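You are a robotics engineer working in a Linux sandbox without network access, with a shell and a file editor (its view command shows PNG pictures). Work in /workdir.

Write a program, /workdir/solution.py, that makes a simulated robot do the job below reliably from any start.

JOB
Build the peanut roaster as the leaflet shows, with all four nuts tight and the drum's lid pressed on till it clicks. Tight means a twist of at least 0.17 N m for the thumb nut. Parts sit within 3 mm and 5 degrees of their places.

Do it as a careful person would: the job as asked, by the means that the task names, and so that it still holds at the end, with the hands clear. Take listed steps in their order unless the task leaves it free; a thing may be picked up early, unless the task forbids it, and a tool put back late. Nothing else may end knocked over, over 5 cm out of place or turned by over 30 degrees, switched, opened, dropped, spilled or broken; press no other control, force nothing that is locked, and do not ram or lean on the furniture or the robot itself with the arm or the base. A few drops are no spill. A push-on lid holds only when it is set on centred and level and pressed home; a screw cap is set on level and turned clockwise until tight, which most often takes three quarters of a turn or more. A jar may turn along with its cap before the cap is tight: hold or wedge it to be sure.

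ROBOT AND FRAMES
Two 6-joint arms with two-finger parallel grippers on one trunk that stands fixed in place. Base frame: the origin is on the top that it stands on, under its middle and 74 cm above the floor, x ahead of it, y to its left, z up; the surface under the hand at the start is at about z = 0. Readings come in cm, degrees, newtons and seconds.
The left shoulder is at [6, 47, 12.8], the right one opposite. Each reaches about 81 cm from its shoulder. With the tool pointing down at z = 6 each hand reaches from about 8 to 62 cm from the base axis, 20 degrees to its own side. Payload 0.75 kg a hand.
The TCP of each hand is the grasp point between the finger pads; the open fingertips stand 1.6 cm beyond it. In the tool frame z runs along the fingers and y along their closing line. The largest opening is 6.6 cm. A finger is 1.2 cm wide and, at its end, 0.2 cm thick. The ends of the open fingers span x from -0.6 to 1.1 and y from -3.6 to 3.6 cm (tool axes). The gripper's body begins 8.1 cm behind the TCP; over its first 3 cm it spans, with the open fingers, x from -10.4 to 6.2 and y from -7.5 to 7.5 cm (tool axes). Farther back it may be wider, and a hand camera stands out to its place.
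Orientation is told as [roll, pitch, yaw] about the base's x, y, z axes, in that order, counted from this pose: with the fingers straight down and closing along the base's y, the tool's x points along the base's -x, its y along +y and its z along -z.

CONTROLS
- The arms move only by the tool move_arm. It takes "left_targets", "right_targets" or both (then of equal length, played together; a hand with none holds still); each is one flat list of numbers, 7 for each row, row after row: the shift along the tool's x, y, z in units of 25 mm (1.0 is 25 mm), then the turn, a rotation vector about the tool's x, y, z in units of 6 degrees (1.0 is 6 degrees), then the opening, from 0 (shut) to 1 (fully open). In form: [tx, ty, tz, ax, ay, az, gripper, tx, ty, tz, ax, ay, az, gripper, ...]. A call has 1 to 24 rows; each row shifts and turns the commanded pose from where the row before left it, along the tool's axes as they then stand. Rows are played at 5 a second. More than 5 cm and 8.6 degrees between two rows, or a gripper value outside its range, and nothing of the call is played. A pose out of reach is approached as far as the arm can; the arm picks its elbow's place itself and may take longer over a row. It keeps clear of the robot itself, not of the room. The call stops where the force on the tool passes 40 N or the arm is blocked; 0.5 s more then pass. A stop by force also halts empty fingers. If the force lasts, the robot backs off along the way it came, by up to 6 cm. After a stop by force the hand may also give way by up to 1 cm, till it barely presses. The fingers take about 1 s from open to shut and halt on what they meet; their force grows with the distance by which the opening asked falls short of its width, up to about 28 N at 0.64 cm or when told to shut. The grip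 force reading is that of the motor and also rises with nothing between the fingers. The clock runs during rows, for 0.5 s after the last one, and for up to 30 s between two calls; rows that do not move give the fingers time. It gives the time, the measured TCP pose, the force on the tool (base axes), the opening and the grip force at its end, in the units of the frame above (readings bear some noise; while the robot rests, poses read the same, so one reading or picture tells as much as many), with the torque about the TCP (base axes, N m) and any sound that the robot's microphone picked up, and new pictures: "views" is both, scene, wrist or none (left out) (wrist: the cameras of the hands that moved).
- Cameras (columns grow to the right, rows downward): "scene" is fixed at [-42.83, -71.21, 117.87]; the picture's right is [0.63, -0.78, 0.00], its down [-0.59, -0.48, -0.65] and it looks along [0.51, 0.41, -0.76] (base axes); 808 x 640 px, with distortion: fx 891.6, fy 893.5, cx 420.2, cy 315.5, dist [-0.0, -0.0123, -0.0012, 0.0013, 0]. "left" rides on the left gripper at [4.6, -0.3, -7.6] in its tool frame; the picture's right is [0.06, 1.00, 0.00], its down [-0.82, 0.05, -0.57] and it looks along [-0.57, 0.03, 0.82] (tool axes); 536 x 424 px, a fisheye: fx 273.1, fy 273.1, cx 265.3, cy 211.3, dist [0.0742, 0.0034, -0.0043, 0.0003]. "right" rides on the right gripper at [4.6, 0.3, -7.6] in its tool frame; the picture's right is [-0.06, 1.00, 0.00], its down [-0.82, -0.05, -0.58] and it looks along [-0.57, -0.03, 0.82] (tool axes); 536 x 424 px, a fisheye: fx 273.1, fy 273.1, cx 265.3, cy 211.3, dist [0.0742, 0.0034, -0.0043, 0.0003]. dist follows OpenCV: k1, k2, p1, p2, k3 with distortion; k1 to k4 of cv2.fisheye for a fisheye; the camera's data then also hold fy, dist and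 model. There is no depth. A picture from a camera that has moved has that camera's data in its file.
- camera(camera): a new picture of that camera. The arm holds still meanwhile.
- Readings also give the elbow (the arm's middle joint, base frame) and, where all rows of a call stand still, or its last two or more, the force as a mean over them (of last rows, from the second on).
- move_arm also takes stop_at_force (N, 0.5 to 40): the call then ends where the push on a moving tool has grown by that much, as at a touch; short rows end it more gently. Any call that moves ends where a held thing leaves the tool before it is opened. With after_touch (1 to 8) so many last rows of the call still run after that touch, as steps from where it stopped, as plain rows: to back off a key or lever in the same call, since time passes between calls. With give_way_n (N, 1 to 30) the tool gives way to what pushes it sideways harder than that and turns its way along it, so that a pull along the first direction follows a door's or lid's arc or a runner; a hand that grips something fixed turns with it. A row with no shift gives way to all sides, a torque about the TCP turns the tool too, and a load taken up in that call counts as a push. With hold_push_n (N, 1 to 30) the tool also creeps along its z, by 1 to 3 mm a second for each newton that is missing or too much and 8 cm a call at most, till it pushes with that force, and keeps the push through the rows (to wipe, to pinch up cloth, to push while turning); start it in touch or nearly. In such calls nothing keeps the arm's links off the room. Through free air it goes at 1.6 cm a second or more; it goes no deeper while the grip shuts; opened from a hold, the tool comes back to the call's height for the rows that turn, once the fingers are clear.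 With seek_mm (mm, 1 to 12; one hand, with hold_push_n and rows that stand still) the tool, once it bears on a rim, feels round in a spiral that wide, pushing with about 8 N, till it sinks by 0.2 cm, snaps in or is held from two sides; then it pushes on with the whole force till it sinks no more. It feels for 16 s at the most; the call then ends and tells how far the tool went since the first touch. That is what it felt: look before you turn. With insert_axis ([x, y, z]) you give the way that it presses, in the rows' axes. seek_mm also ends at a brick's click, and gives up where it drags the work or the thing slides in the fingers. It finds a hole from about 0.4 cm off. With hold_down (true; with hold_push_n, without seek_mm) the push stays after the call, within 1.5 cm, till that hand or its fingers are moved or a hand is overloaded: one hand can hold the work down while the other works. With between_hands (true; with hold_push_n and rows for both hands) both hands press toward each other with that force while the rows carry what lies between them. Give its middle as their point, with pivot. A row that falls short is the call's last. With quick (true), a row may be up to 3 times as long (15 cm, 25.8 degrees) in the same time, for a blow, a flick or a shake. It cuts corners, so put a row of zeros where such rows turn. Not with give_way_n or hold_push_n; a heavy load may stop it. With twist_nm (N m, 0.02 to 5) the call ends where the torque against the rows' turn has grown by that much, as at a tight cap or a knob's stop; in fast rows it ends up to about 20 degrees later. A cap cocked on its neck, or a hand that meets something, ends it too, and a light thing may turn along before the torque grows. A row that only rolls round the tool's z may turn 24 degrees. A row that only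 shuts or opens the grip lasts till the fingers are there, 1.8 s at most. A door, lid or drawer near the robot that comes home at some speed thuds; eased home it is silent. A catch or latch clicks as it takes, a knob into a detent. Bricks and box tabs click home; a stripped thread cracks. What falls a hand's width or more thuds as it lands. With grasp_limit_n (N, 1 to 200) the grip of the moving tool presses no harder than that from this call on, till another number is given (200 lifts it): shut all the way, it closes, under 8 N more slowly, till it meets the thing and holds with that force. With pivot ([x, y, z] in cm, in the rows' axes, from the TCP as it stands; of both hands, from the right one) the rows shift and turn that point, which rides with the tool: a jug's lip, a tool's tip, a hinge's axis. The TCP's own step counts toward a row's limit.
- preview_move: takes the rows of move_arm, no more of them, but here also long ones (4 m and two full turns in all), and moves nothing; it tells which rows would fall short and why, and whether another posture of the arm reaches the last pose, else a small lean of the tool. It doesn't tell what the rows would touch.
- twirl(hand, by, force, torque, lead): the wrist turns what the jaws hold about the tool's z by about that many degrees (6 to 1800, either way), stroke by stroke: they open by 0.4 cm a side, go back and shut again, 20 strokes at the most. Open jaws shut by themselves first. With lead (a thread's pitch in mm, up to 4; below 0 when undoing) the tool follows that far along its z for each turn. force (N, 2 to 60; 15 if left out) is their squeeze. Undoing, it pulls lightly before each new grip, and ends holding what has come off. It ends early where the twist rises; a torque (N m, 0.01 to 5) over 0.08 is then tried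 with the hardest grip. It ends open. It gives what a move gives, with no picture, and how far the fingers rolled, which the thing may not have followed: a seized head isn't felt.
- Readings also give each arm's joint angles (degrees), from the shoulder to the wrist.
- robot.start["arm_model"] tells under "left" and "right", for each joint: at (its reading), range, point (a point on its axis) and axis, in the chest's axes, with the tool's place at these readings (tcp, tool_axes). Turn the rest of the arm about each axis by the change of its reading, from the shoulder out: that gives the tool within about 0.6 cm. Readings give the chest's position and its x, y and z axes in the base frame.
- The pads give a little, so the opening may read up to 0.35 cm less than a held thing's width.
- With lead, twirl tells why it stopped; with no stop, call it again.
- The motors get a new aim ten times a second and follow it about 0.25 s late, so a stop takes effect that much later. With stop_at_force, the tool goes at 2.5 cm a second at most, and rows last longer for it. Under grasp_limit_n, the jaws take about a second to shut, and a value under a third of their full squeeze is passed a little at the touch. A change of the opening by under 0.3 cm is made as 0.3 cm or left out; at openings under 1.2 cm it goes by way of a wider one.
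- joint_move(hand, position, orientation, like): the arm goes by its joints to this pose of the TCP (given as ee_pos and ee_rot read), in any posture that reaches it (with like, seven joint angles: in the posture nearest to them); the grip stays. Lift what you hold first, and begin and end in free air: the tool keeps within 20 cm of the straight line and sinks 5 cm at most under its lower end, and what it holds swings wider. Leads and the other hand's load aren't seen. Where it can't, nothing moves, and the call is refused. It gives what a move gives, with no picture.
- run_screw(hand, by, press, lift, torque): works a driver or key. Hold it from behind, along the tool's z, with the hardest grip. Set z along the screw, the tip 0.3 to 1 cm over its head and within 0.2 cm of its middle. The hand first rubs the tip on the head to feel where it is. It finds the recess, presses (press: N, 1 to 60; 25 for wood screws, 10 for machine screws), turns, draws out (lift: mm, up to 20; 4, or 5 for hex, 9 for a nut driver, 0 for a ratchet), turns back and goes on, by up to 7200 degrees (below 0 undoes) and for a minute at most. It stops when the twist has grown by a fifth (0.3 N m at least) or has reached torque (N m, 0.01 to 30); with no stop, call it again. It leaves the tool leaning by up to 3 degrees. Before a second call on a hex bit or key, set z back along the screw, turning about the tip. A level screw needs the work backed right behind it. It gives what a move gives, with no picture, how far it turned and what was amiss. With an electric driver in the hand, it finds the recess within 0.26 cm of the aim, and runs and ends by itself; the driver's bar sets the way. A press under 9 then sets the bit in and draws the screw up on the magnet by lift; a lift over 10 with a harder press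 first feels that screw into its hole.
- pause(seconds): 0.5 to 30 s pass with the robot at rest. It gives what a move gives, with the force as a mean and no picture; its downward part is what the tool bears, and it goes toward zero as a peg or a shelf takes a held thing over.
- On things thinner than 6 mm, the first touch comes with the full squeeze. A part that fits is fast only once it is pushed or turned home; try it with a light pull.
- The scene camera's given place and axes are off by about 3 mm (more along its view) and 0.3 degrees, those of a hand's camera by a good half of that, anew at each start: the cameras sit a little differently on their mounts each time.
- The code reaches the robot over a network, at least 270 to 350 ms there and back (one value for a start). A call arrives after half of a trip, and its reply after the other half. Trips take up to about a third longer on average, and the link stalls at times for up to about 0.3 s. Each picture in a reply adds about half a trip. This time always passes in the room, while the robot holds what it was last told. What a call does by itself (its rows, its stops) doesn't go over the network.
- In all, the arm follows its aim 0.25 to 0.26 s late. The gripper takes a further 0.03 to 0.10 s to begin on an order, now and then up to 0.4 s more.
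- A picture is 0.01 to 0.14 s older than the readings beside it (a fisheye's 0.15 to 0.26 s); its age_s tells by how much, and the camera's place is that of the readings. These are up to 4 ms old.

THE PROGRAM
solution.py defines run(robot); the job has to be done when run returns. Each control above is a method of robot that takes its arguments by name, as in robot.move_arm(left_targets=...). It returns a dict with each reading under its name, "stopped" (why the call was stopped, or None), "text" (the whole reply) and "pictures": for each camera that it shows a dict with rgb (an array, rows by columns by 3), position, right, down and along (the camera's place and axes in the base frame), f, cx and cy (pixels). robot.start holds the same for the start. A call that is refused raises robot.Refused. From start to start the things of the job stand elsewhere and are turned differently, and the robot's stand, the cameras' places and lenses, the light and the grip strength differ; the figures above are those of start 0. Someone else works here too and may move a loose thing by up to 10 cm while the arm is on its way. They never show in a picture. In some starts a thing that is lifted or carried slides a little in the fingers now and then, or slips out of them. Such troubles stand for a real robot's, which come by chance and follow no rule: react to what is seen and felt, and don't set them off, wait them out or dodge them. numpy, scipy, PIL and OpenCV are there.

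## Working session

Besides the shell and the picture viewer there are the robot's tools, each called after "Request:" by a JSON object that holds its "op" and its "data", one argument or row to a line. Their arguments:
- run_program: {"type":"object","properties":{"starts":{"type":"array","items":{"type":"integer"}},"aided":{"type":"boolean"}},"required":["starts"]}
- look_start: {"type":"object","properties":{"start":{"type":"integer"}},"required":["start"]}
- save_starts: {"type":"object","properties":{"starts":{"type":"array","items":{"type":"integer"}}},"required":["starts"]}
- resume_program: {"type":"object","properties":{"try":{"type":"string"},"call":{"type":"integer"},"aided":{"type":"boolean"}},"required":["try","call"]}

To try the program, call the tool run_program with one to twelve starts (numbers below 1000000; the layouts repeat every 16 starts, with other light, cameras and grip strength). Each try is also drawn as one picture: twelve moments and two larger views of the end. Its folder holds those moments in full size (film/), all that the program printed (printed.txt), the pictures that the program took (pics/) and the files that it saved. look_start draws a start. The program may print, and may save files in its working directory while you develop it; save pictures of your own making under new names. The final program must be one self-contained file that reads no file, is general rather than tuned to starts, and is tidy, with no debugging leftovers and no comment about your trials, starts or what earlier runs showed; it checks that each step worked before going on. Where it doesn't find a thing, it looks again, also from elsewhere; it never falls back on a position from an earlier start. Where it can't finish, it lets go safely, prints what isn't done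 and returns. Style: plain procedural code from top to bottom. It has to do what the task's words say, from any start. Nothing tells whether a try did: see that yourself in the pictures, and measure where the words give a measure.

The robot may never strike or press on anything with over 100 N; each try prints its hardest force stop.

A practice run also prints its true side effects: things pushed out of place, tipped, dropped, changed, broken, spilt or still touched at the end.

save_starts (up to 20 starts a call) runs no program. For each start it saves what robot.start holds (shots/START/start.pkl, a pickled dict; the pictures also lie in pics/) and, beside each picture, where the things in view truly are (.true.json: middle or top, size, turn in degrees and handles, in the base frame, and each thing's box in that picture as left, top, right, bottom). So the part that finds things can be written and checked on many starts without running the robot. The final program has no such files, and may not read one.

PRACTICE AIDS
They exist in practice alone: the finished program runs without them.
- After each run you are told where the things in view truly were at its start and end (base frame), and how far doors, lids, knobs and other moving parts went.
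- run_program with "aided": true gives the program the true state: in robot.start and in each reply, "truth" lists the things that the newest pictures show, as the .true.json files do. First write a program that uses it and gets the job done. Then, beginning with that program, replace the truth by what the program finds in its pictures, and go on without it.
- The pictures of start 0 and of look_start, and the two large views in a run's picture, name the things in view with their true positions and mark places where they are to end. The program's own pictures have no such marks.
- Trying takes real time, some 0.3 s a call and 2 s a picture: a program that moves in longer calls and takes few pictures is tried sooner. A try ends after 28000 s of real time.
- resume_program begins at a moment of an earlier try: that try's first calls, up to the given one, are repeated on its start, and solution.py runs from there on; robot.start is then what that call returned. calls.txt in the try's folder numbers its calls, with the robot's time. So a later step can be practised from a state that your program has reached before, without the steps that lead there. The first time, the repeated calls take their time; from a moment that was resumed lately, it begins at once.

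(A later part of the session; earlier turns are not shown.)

```bash
cd /workdir; sed -n 1,330p src/i_act.py
```

```text
# ---------------------------------------------------------------- the survey

SURVEY = np.array([[10, -15, 105, -20, 115, -15], [15, -15, 110, -25, 90, -60], [5, 25, 65, -20, 100, -85],
                   [25, -15, 110, -35, 65, -145], [35, 0, 95, 15, 105, 20], [50, 15, 75, -15, 60, -125],
                   [60, 15, 75, -10, 105, -30], [75, 10, 75, 0, 95, 75], [25, 30, 60, 35, 110, 70],
                   [25, 5, 100, 45, 60, 140], [55, -10, 95, 30, 65, 120]], float)
SURVEY_ORDER = {"left": (10, 9, 8, 7, 6, 5, 4, 0, 1, 2, 3, 0), "right": (0, 1, 2, 3, 0, 4, 5, 6, 7, 8, 9, 10)}


def find_base():
    """Look over the table with both hands, from other places too if the base does not show; gives the views and the base's pose."""
    for aside in (0, 6, 12):
        views = []
        drive({hand: [PARK * SIGNS[hand]] for hand in HANDS})
        for numbers in zip(*(SURVEY_ORDER[hand] for hand in HANDS)):
            drive({hand: [(SURVEY[number] + [0, 0, 0, aside, 0, aside]) * SIGNS[hand]] for hand, number in zip(HANDS, numbers)})
            views += both_views()
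        drive({hand: [PARK * SIGNS[hand]] for hand in HANDS})
        scene = look(None)
        frame = calibrate(views, scene)
        if frame is not None:
            return views + [scene], frame
    raise Trouble("the base is not to be seen")


def survey():
    """Calibrate the arms and find everything on the table."""
    views, frame = find_base()
    things = WORLD["things"]
    things.append({"kind": "base", "pose": frame, "seat": np.eye(4)})
    WORLD["edge"] = find_table_edge(views)
    WORLD["wall"] = WORLD["edge"] + 2.5
    things.append(find_leaflet(views, things))
    things += [find_board("rack", -1, views, things), find_board("cradle", 1, views, things)]
    things += find_racked_panels(things[2], views, things)
    for kind, count in COUNTS.items():
        tried = {}
        for _ in range(count - len(loose_parts(kind))):
            found = find_part(kind, views, known_but(), False, tried) or find_part(kind, views, known_but(), True, tried)
            things.append(found or {"kind": kind, "pose": np.eye(4), "lost": "anywhere"})


# ---------------------------------------------------------------- carrying


def base():
    return WORLD["things"][0]


def carried_along():
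    """Bring the poses of held parts up to date."""
    for hand, arm in ARMS.items():
        if arm["held"]:
            arm["held"]["part"]["pose"] = tool_now(hand) @ arm["held"]["grip"]


def mark_lost(part):
    """Note that the part has to be looked for near its last pose."""
    part.pop("seat", None)
    part["lost"] = "near"


def check_grip(hand):
    """Raise Trouble where the part has left the fingers."""
    held = ARMS[hand]["held"]
    carried_along()
    if held and (width_now(hand) < held["shut"] - max(0.12, 0.3 * held["shut"]) or "left the tool" in str(ROBOT["reply"]["stopped"])):
        ARMS[hand]["held"] = None
        mark_lost(held["part"])
        raise Trouble("the %s slipped out" % held["part"]["kind"])


def make_way(hand, goals):
    """Send the other arm off where it stands near this one at any of these joint readings."""
    other = other_hand(hand)
    bodies = arm_bodies(other, read_joints(other))
    if min(clearance(arm_bodies(hand, q), bodies, 4) for q in goals) < 4:
        travel(other, PARK * SIGNS[other])


def back_off(hand, corners):
    """Go back a little along a way on which the arm has met something, and keep farther off from now on."""
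    WORLD["bumps"] += 1
    WORLD["wall"] -= 1.0 * (hand == "left" and "upper arm" in ROBOT["reply"]["stopped"])
    steps = [corners[0]] + short_rows(hand, corners[0], corners[1:], 2.0)
    reached = np.abs(np.array(steps) - read_joints(hand)).max(axis=1).argmin()
    move(hand, steps[max(reached - 4, 0):max(reached, 1)][::-1], 2.0, learnt=False)


def travel(hand, goal):
    """Take the arm by a free way to the joint readings goal."""
    if ARMS[hand]["astray"]:
        regain_aim(hand)
    try:
        corners = route(hand, goal)
    except Trouble:
        other = other_hand(hand)
        if ARMS[other]["held"] or np.abs(read_joints(other) - PARK * SIGNS[other]).max() < 5:
            raise
        move(other, route(other, PARK * SIGNS[other]), learnt=False)
        corners = route(hand, goal)
    ARMS[hand]["lag"], start = np.zeros(6), read_joints(hand)
    arrived = move(hand, corners)
    check_grip(hand)
    if not arrived:
        reason = ROBOT["reply"]["stopped"]
        if reason:
            back_off(hand, [start] + corners)
        raise Trouble("the %s arm did not arrive: %s" % (hand, reason or "out of reach"))
    learn_lag(hand, 0.6)


def rise(hand, height, stride=2.0):
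    """Lift the hand, straight up as far as it can."""
    move(hand, [lifted(hand, read_joints(hand), share * height) for share in (0.25, 0.5, 0.75, 1)], stride, learnt=False)
    check_grip(hand)


def withdraw(hand, way):
    """Take the open fingers off a part in this direction, and lift them."""
    if way[2] < 0.99:
        move(hand, line(hand, tool_now(hand), shift(*3 * way) @ tool_now(hand)), 1.5, learnt=False)
    rise(hand, LIFT + 1)


def look_at_part(hand, part, doubt, reach):
    """Measure a part from the hand's camera; tells whether it is still about where it was."""
    kind, view, known = part["kind"], look(hand), known_but(part)
    shape, colour = SHAPES[kind], evidence(view, COLOURS[kind], known)
    blockers = blockers_near(known, part["pose"][:3, 3], shape["radius"] + 4)
    starts = [part["pose"], slide_jointly([view], [colour], shape, part["pose"], reach, [0], blockers)[1]]
    fit = best_fit([view], shape, starts, doubt, blockers, prior=part["pose"])
    merit = fit["score"] + 0.3 * colour_fit([view], [colour], shape, fit["pose"])
    note("look", kind, "merit", merit, fit["score"], "moved", pose_step(inv(part["pose"]) @ fit["pose"]))
    if merit > 0.5:
        part["pose"] = fit["pose"]
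    return merit > 0.5


def grasp_miss(hand, part, grasp):
    return pose_step(inv(part["pose"] @ grasp["frame"]) @ tool_now(hand))


def reach_for(hand, part, grasp, back):
    """Bring the open fingers round the part, coming from this shift away; tells whether the part is still there."""
    for attempt in range(4):
        tool = part["pose"] @ grasp["frame"]
        start = shift(*(back * (1 if attempt == 0 else 0.6))) @ tool
        move(hand, [joints_to(hand, shift(*back * 0.5) @ start)] * (attempt == 0) + [joints_to(hand, start)], 1.2)
        if attempt == 0:
            learn_lag(hand, 0.6)
        arrived = move(hand, line(hand, start, tool), 1.0)
        if not look_at_part(hand, part, [0.25, 0.25, 0.1, 1.5, 1.5, 3], 0.4):
            return False
        miss = grasp_miss(hand, part, grasp)
        note("reach", part["kind"], miss, ROBOT["reply"][hand + "_ft_force"])
        landed = norm(ROBOT["reply"][hand + "_ft_force"]) > (15 if miss[2] < -0.6 else 22)
        if landed or not arrived or np.all(np.abs(miss[:3]) < [0.22, 0.3, 0.22]):
            break
        learn_lag(hand, 0.6)
    return norm(miss[:3]) < 0.7


def press_down(hand, tool, depth, force):
    """Lower the hand in small steps, from this pose and by so much at the most, till it bears with this force; gives the pose asked last."""
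    free = ROBOT["reply"][hand + "_ft_force"][2]
    for _ in range(round(depth / 0.15)):
        tool = shift(z=-0.15) @ tool
        move(hand, [joints_to(hand, tool)], 0.5)
        note("  press", tool_now(hand)[2, 3] - tool[2, 3], ROBOT["reply"][hand + "_ft_force"][2] - free)
        if ROBOT["reply"][hand + "_ft_force"][2] > free + force:
            break
    return tool


def close_on(hand, part, grasp):
    """Shut the fingers on the part and check that they have it."""
    set_fingers(hand, 0)
    note("shut", part["kind"], width_now(hand), ROBOT["reply"][hand + "_finger_force"])
    if not -0.45 < width_now(hand) - grasp["width"] < 0.4 or width_now(hand) < 0.04:
        set_fingers(hand, grasp["width"] + 1.5)
        return False
    grip = inv(tool_now(hand)) @ part["pose"]
    miss = pose_step(grip @ grasp["frame"])
    grip = step_pose(miss * [1, 0, 1, 0, 1, 0]) @ inv(grasp["frame"])
    ARMS[hand]["held"] = dict(grasp, part=part, grip=grip, shut=width_now(hand), failures=0, origin=part["pose"])
    return True


def go_above(hand, tool):
    """Take the open hand to where its camera looks down on this pose of the tool."""
    low, obstacles = joints_to(hand, tool), surroundings()
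    ARMS[hand]["opening"] = OPEN
    heights = [lifted(hand, low, height) for height in (4.5, 7, 10, 13)]
    above = max(heights, key=lambda q: min(clearance(arm_bodies(hand, q), obstacles, 1), body_room(hand, tool_at(hand, q)) - 0.5))
    make_way(hand, [low, above])
    travel(hand, above)


def take(part, plan):
    """Shut the hand on a part by the planned grasp; tells whether it was there."""
    hand, grasp = plan["hand"], plan["grasp"]
    go_above(hand, shift(*2 * plan["way in"]) @ part["pose"] @ grasp["frame"])
    if not look_at_part(hand, part, [0.5, 0.5, 0.12, 3, 3, 5], 0.8):
        return False
    ARMS[hand]["opening"] = plan["opening"]
    if reach_for(hand, part, grasp, 3 * plan["way in"]):
        if grasp["shallow"] and part["kind"] in PANELS:
            press_down(hand, part["pose"] @ grasp["frame"], 0.6, 5)
        if close_on(hand, part, grasp):
            return True
    withdraw(hand, plan["way in"])
    return False


def pick(part, plan):
    """Take a loose part and lift it."""
    part.setdefault("misses", []).append(part["pose"] @ plan["grasp"]["frame"])
    if not take(part, plan):
        mark_lost(part)
        raise Trouble("the %s was not where it had been seen" % part["kind"])
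    part.update(misses=[], doubts=0)
    rise(plan["hand"], LIFT + 1)


def let_go(plan):
    carried_along()
    ARMS[plan["hand"]]["held"] = None
    set_fingers(plan["hand"], plan["release"])
    withdraw(plan["hand"], plan["way out"])


def check_slide(hand, grip):
    """Raise Trouble where the part has left this grip by so much that its way has to be planned anew."""
    held = ARMS[hand]["held"]
    change = pose_step(held["grip"] @ inv(grip))
    if norm(change[:3]) > 0.9 or norm(change[3:]) > 9:
        raise Trouble("the %s has slid in the fingers" % held["part"]["kind"])


def put_down(part, plan):
    """Set a held part down for a while."""
    hand, grip = plan["hand"], ARMS[plan["hand"]]["held"]["grip"]
    above = joints_to(hand, shift(z=LIFT) @ tool_for(hand, plan["target"]))
    make_way(hand, [above, joints_to(hand, tool_for(hand, plan["target"]))])
    travel(hand, above)
    measure_held(hand, [look(hand), look(None)])
    check_slide(hand, grip)
    tool = tool_for(hand, plan["target"])
    move(hand, line(hand, shift(z=LIFT) @ tool, shift(z=-0.25) @ tool), 1.0)
    check_grip(hand)
    let_go(plan)
    part["pose"] = plan["target"]
    if plan["target"][2, 2] < 0.999:
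        mark_lost(part)


def set_aside(hand):
    """Put down a part that cannot go on as it is held."""
    held = ARMS[hand]["held"]
    part = held["part"]
    turns = [pose(turn=DOWN) @ spin(y=lean) @ held["grip"] for lean in (0, -30, 30, -55, 55)]
    stops = [stop for place in free_spots(part, 5) for turn in turns for stop in stops_at(part, place, turn)]
    back = [held["origin"]] * int(held["origin"][2, 3] < 9 and part["kind"] not in PANELS)
    low = [stop for stop in stops if apply(stop, SHAPES[part["kind"]]["middle"])[2] < 4]
    for choices in filter(None, [low + back, stops] + [[shift(z=height) @ stop for stop in stops] for height in (0.5, 1, 2)]):
        plan = plan_direct(part, picks_of(part, None), choices, False)
        if plan["cost"] < np.inf:
            put_down(part, plan)
            mark_lost(part)
            return
    raise Trouble("there is no place to put the %s down" % part["kind"])


def drag(part):
    """Draw a part that cannot be taken into the open, with the shut fingers pressed on it."""
    plan = plan_drag(part)
    if plan is None:
        part.setdefault("misses", []).append(part["pose"])
        mark_lost(part)
        raise Trouble("the %s lies where it cannot be taken" % part["kind"])
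    hand, tool, aside = plan
    go_above(hand, shift(z=2) @ tool)
    tool = inv(part["pose"]) @ tool
    there = look_at_part(hand, part, [0.5, 0.5, 0.12, 3, 3, 5], 0.8)
    mark_lost(part)
    if there:
        over, near = (shift(z=height) @ part["pose"] @ tool for height in (3, 0.45))
        set_fingers(hand, 0)
        move(hand, [joints_to(hand, over)], 1.2)
        move(hand, line(hand, over, near), 0.8)
        pressed = press_down(hand, near, 1.35, 6)
        move(hand, line(hand, pressed, shift(*aside) @ pressed), 0.5)
        rise(hand, LIFT + 1)
        part["pose"] = shift(*aside) @ part["pose"]


def hand_over(part, plan):
    """Pass a held part to the other hand."""
    giver, taker, grasp = plan["hand"], other_hand(plan["hand"]), plan["taken"]
    goal = joints_to(giver, tool_for(giver, plan["meeting"]))
    make_way(giver, [goal])
    travel(giver, goal)
    grip = ARMS[giver]["held"]["grip"]
    measure_held(giver, [look(giver), look(None)])
    check_slide(giver, grip)
    ARMS[taker]["opening"] = OPEN
    travel(taker, joints_to(taker, part["pose"] @ grasp["frame"] @ shift(z=-6)))
    check_grip(giver)
    given, back = ARMS[giver]["held"], -3 * (part["pose"] @ grasp["frame"])[:3, 2]
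    taken = look_at_part(taker, part, [0.5, 0.5, 0.5, 3, 3, 3], 0.8)
    if not taken:
        measure_held(giver, [look(giver), look(taker)])
    else:
        ARMS[taker]["opening"] = min(grasp["width"] + 2, OPEN)
        taken = reach_for(taker, part, grasp, back) and close_on(taker, part, grasp)
    leaver = giver if taken else taker
    if taken:
        ARMS[giver]["held"] = None
        set_fingers(giver, given["width"] + 1.5)
    move(leaver, line(leaver, tool_now(leaver), tool_now(leaver) @ shift(z=-5)), 1.5, learnt=False)
    check_grip(other_hand(leaver))
    if not taken:
        raise Trouble("the %s hand could not take the %s" % (taker, part["kind"]))


# ---------------------------------------------------------------- looking for lost parts
```

```bash
cd /workdir; sed -n 330,600p src/i_act.py
```

```text
def watch_poses(hand, centre, elevations, distances):
    """Tool poses from which the hand's camera looks at the centre."""
    cameras = []
    for azimuth in range(0, 360, 20):
        for elevation in elevations:
            for distance in distances:
                facing = shift(*centre) @ spin(z=azimuth) @ spin(y=-elevation) @ shift(x=distance) @ spin(y=-90) @ spin(z=90)
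                cameras += [facing @ spin(z=roll) @ spin(x=-14) for roll in range(0, 360, 45)]
    return np.array(cameras) @ inv(ARMS[hand]["mount"])


def visit(hand, q):
    """Take a free hand to these joint readings; tells whether it got there."""
    try:
        make_way(hand, [q])
        travel(hand, q)
    except Trouble:
        return False
    return True


def views_round(centre, elevations, distances):
    """Look at a place from three sides."""
    views, obstacles, hand = [], surroundings(), min(HANDS, key=lambda hand: norm(SHOULDERS[hand] - centre))
    ARMS[hand]["opening"] = OPEN
    tools = watch_poses(hand, centre, elevations, distances)
    joints, sights = joints_to(hand, tools), unit(centre - (tools @ ARMS[hand]["mount"])[:, :3, 3])
    costs = strain(hand, tools) + sights[:, 2]
    for _ in range(3):
        _, at = cheapest(costs + np.abs(joints - read_joints(hand)).max(axis=1) / 150,
                         lambda number: 0 if clearance(arm_bodies(hand, joints[number]), obstacles, 4) >= 4 else np.inf)
        if at:
            views += [look(hand)] if visit(hand, joints[at]) else []
            costs = costs + 3 * np.exp(-(norm(sights - sights[at], axis=1) / 0.6) ** 2)
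    return views


def both_views():
    return [look(hand) for hand in HANDS]


def close_views(part):
    return views_round(middle_of(part), (30, 45, 60), (22, 27)) or both_views()


def views_all_over():
    """Go through the poses of the survey again, as far as they are free."""
    views = []
    for hand in HANDS:
        ARMS[hand]["opening"] = OPEN
        views += [look(hand) for q in SURVEY * SIGNS[hand] if clearance(arm_bodies(hand, q), surroundings(), 2) >= 2 and visit(hand, q)]
        visit(hand, PARK * SIGNS[hand])
    return views


def best_find(kind, views, known, likely=None):
    """The likeliest part of this kind that the views and the scene camera show besides the known things, or None."""
    views = views + [look(None)]
    found = [] if likely is None else [judge(kind, likely, views, [evidence(view, COLOURS[kind], known) for view in views], known)]
    found = [fit for fit in found if fit["merit"] > FOUND and is_apart(fit, known)]
    for thorough in (False, True):
        if not thorough or not any(is_sure(fit, kind) for fit in found):
            found += filter(None, [find_part(kind, views, known, thorough, {})])
    return max(found, key=lambda fit: fit["merit"], default=None)


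def look_near(part, known):
    """Look round the place where a part is thought to be; gives what is found, or None."""
    kind, views, found = part["kind"], [], None
    centre = middle_of(part) * [1, 1, 0] + 2 * UP
    for elevations, distances in (((50, 65, 80), (25, 30)), ((40, 55, 70), (22, 27, 34))):
        views += views_round(centre, elevations, distances)
        found = best_find(kind, views, known, part["pose"]) or found
        if found and is_sure(found, kind) and norm(middle_of(found) - centre) < 12:
            break
        centre = middle_of(found) if found else centre + [0.5, 0.5, 1]
    return found


def seek(part):
    """Look for a lost part near its last place; all over the table too, where it does not show clearly or has often been missed."""
    kind = part["kind"]
    found = look_near(part, known_but()) if part["lost"] == "near" else None
    if not found or not is_sure(found, kind) or len(part.get("misses", [])) % 4 == 3:
        known = known_but() + [found] * bool(found)
        other = best_find(kind, views_all_over(), known)
        other = other and (look_near(other, known) or other)
        if other and (not found or is_sure(other, kind) or other["merit"] > found["merit"] + 0.04):
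            found = other
    note("FOUND", kind, *((found["merit"], found["pose"][:3, 3], "tilt", angle_between(found["pose"][:3, 2], UP), truth_miss(found)) if found else ("nothing",)))
    part.update({"pose": found["pose"], "lost": None} if found else {"lost": "anywhere"})


def find_lost(kind):
    """Look for the lost parts of a kind; all over the table only when no other is at hand."""
    for where in ("near", "anywhere"):
        for part in WORLD["things"]:
            if part["kind"] == kind and part.get("lost") == where and (where == "near" or not loose_parts(kind)):
                seek(part)
    if not loose_parts(kind):
        raise Trouble("no %s is to be seen" % kind)


# ---------------------------------------------------------------- measuring at the roaster

ON_TABLE = [1, 1, 0.003, 0.01, 0.01, 3]


def mounted():
    return [thing for thing in WORLD["things"] if "seat" in thing and not holder_of(thing)]


def post_watcher(holder, part, frame, ways):
    """Put the free hand where its camera sees the part at this pose and stays clear of the holder at the joint readings ways."""
    hand, shape = other_hand(holder), SHAPES[part["kind"]]
    points = apply(frame, shape["skin"][::max(1, len(shape["skin"]) // 60)])
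    points = np.vstack([points, points - ENTRY[part["kind"]] * 0.3 * UP - UP * HOVER])
    centre, tool = points.mean(axis=0), true_tool(ARMS[holder]["errors"], holder, ways[0])
    ARMS[hand]["opening"] = OPEN
    tools = np.vstack([watch_poses(hand, centre, (25, 40, 55), (19, 24, 30)), [tool_now(hand)]])
    joints, eyes = joints_to(hand, tools), (tools @ ARMS[hand]["mount"])[:, :3, 3]
    sight = unit(centre - eyes)
    costs = 0.3 * strain(hand, tools) + norm(centre - eyes, axis=1) / 10 - 1.0 * np.minimum(np.abs(sight @ tool[:3, int(part["kind"] != "nut")]), 0.7)
    costs += np.minimum(np.abs(joints - joints[-1]).max(axis=1) / 60, 0.5) + np.abs(joints - joints[-1]).max(axis=1) / 300
    near, arm = surroundings(), [each for q in ways + [read_joints(holder)] for each in arm_bodies(holder, q)]
    hiding = finger_frames(tool, ARMS[holder]["held"]["width"]) + [(PALM, tool)] + blockers_near(mounted(), centre, 10)

    def hindrance(number):
        view = {"camera": tools[number] @ ARMS[hand]["mount"], "robot": finger_frames(tools[number], OPEN), **ARMS[hand]["optics"]}
        shown = np.mean(in_picture(view, pixels_of(view, points), 25) & unhidden(view, points, hiding))
        bodies = arm_bodies(hand, joints[number])
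        return 4 * (1 - shown) if shown > 0.1 and clearance(bodies, near, 2.5) >= 2.5 and clearance(bodies, arm, 3) >= 3 else np.inf

    for _ in range(3):
        _, at = cheapest(costs, hindrance, slack=0.9)
        if not at:
            break
        try:
            if at[0] < len(tools) - 1:
                travel(hand, joints[at])
            return True
        except Trouble:
            costs[np.abs(joints - joints[at]).max(axis=1) < 25] = np.inf
    return False


def roaster_shape():
    """The base and all that is fixed on it."""
    return joined([(SHAPES[thing["kind"]], thing["seat"]) for thing in mounted() if thing["kind"] not in ("drum", "lid")])


def place_roaster(frame):
    for thing in mounted():
        thing["pose"] = frame @ thing["seat"]


def look_for_roaster(views, blockers):
    """Search a wider space for the roaster, with the scene camera too; gives its likeliest pose."""
    whole, before, views = roaster_shape(), base()["pose"], [look(None)] + views
    found = sorted((slide_jointly(views[:1], [None], whole, before @ spin(z=yaw), 11, [0], blockers) for yaw in range(-45, 46, 3)), key=lambda found: -found[0])
    starts = [slide_jointly(views, [None] * len(views), whole, frame, 1.2, [0], blockers)[1] for _, frame in found[:4]]
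    return best_fit(views, whole, starts, ON_TABLE, blockers)["pose"]


def register(views, blockers):
    """Find the roaster in the views, and set their cameras right by it; tells whether it has been moved."""
    whole, before = roaster_shape(), base()["pose"]
    blockers = blockers + [(SHAPES[thing["kind"]], thing["pose"]) for thing in mounted() if thing["kind"] in ("drum", "lid")]
    starts = [before, slide_jointly(views, [None] * len(views), whole, before, 1.2, [0], blockers)[1]]
    fit = best_fit(views, whole, starts[int(norm(starts[0] - starts[1]) < 0.2):], ON_TABLE, blockers, spreads=(4, 3, 2, 1.5))
    note("base", fit["score"], pose_step(inv(before) @ fit["pose"])[[0, 1, 5]])
    if fit["score"] < 0.45:
        wide = fit_shape(views, whole, look_for_roaster(views, blockers), ON_TABLE, blockers, (4, 3, 2, 1.5))
        note("WIDE", wide["score"], pose_step(inv(before) @ wide["pose"])[[0, 1, 5]])
        fit = wide if wide["score"] > fit["score"] + 0.04 else fit
    place_roaster(fit["pose"])
    for view in views:
        own = fit_shape([view], whole, fit["pose"], [0.15, 0.15, 0.15, 0.25, 0.25, 0.25], blockers, (3, 2, 1.5, 1, 1, 1))
        note("  cam", view["hand"], own["score"], round(own["length"]), pose_step(inv(fit["pose"]) @ own["pose"]))
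        view["camera"] = fit["pose"] @ inv(own["pose"]) @ view["camera"]
    change = pose_step(inv(before) @ fit["pose"])
    return norm(change[:2]) > 2 or abs(change[5]) > 8


def measure_held(hand, views, doubtful=True):
    """Find how the part lies in the fingers; if doubtful, it may also have swung far or be upside down."""
    held, tool = ARMS[hand]["held"], tool_now(hand)
    part, expected, tip = held["part"], tool @ held["grip"], tool @ shift(0.35, 0, 1)
    shape, blockers = SHAPES[part["kind"]], blockers_near(known_but(part), expected[:3, 3], 12)
    maps = [evidence(view, COLOURS[part["kind"]], known_but(part)) for view in views]

    edge_on = part["kind"] in PANELS and all(view["hand"] != other_hand(hand) for view in views)

    def fit_from(starts, prior, looseness=1.0):
        return best_fit(views, shape, starts, looseness * np.array([0.6, 0.2, 0.6, 1, 10, 1]), blockers, axes=tool[:3, :3], prior=prior)

    def swung(angles, reach):
        frames = [tip @ spin(y=angle) @ inv(tip) @ expected for angle in angles]
        slid = [slide_jointly(views, maps, shape, frame, reach, np.linspace(-reach, reach, 5), blockers) for frame in frames]
        best = [frame for _, frame in sorted(slid, key=lambda found: -found[0])[:2]]
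        return [shift(*tool[:3, 1] * (tool[:3, 1] @ (expected - frame)[:3, 3])) @ frame for frame in best]

    steady = fit_from([expected], expected, 0.1 if edge_on else 1.0)
    slid = fit_from(swung((0, -5, 5, -10, 10, -18, 18, -30, 30), 0.65), expected)
    fit = slid if slid["score"] > steady["score"] + (0.1 if edge_on else 0.03) else steady
    others = [fit_from([start], start) for start in swung(range(-96, 97, 6), 1.3)] if doubtful and fit["score"] < 0.42 else []
    if doubtful and part["kind"] in FLIPS and not (part["kind"] == "lid" and held["final"]):
        others.append(fit_from([fit["pose"] @ FLIPS[part["kind"]]], fit["pose"] @ FLIPS[part["kind"]]))
    note("held", part["kind"], fit["score"], round(fit["length"]), "grip change", pose_step(inv(tip) @ fit["pose"] @ inv(expected) @ tip), np.array([o["score"] for o in others]))
    fit = max([dict(fit, score=fit["score"] + 0.07)] + others, key=lambda fit: fit["score"])
    held["grip"], part["pose"] = inv(tool) @ fit["pose"], fit["pose"]


def refit(views, thing, doubt=(0.2, 0.2, 0.2, 2, 2, 2), start=None):
    """Measure a thing on the roaster anew."""
    blockers = blockers_near(known_but(thing), thing["pose"][:3, 3], 12)
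    return fit_shape(views, SHAPES[thing["kind"]], thing["pose"] if start is None else start, doubt, blockers, (2, 2, 1.5, 1, 1, 1))


def seat_now(kind, seat, views):
    """Where a part of this kind is to go, by the thing that takes it."""
    wanted = base()["pose"] @ seat
    hosts = [thing for thing in mounted() if thing["kind"] == HOSTS.get(kind, "base")]
    hosts = hosts if kind == "drum" else sorted(hosts, key=lambda thing: norm(thing["pose"][:3, 3] - wanted[:3, 3]))[:1]
    frames = [refit(views, host)["pose"] @ inv(host.get("meant", np.eye(4))) @ seat for host in hosts]
    if kind == "drum":
        ends = [apply(frame, apply(inv(seat) @ host["meant"], [0, 0, 1.33])) for frame, host in zip(frames, hosts)]
        return pose(np.mean(ends, axis=0), wanted[:3, :3]) @ spin(z=wrap(heading(ends[0] - ends[1]) - heading(wanted[:3, 0]), 180))
    return frames[0] if kind == "lid" else pose(frames[0][:3, 3]) @ spin(z=heading(frames[0][:3, 0]))


HOVER = 1.0
HOSTS = {"bar": "pan", "bearing": "bridge", "drum": "bearing", "lid": "drum"}


def nearest_target(kind, seat, frame):
    """The pose in the seat that takes the least turn from this one."""
    if kind in ROUND:
        swing = np.cross(frame[:3, 2], seat[:3, 2])
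        return pose(seat[:3, 3], spin(*np.degrees(np.arcsin(norm(swing))) * unit(swing))[:3, :3] @ frame[:3, :3])
    return max(targets_for(kind, seat), key=lambda target: np.trace(target[:3, :3].T @ frame[:3, :3]))


def miss_from(target, frame):
    """How a pose lies from the target: along it, across it and above it, and turned about these directions."""
    level = pose(target[:3, 3]) @ spin(z=heading(target[:3, 0]))
    return pose_step(inv(level) @ frame @ inv(target) @ level)


def observe(hand, seat, watched, doubtful=False):
    """Look at the held part and its seat; gives the pose that the part is to have."""
    part = ARMS[hand]["held"]["part"]
    carried_along()
    views = [look(each) for each in (hand, other_hand(hand))[:1 + watched]]
    if register(views, [(SHAPES[part["kind"]], part["pose"])]):
        raise Trouble("the roaster has been moved")
    measure_held(hand, views, doubtful)
    target = nearest_target(part["kind"], seat_now(part["kind"], seat, views), part["pose"])
    note("  off", miss_from(target, part["pose"]))
    return target
```

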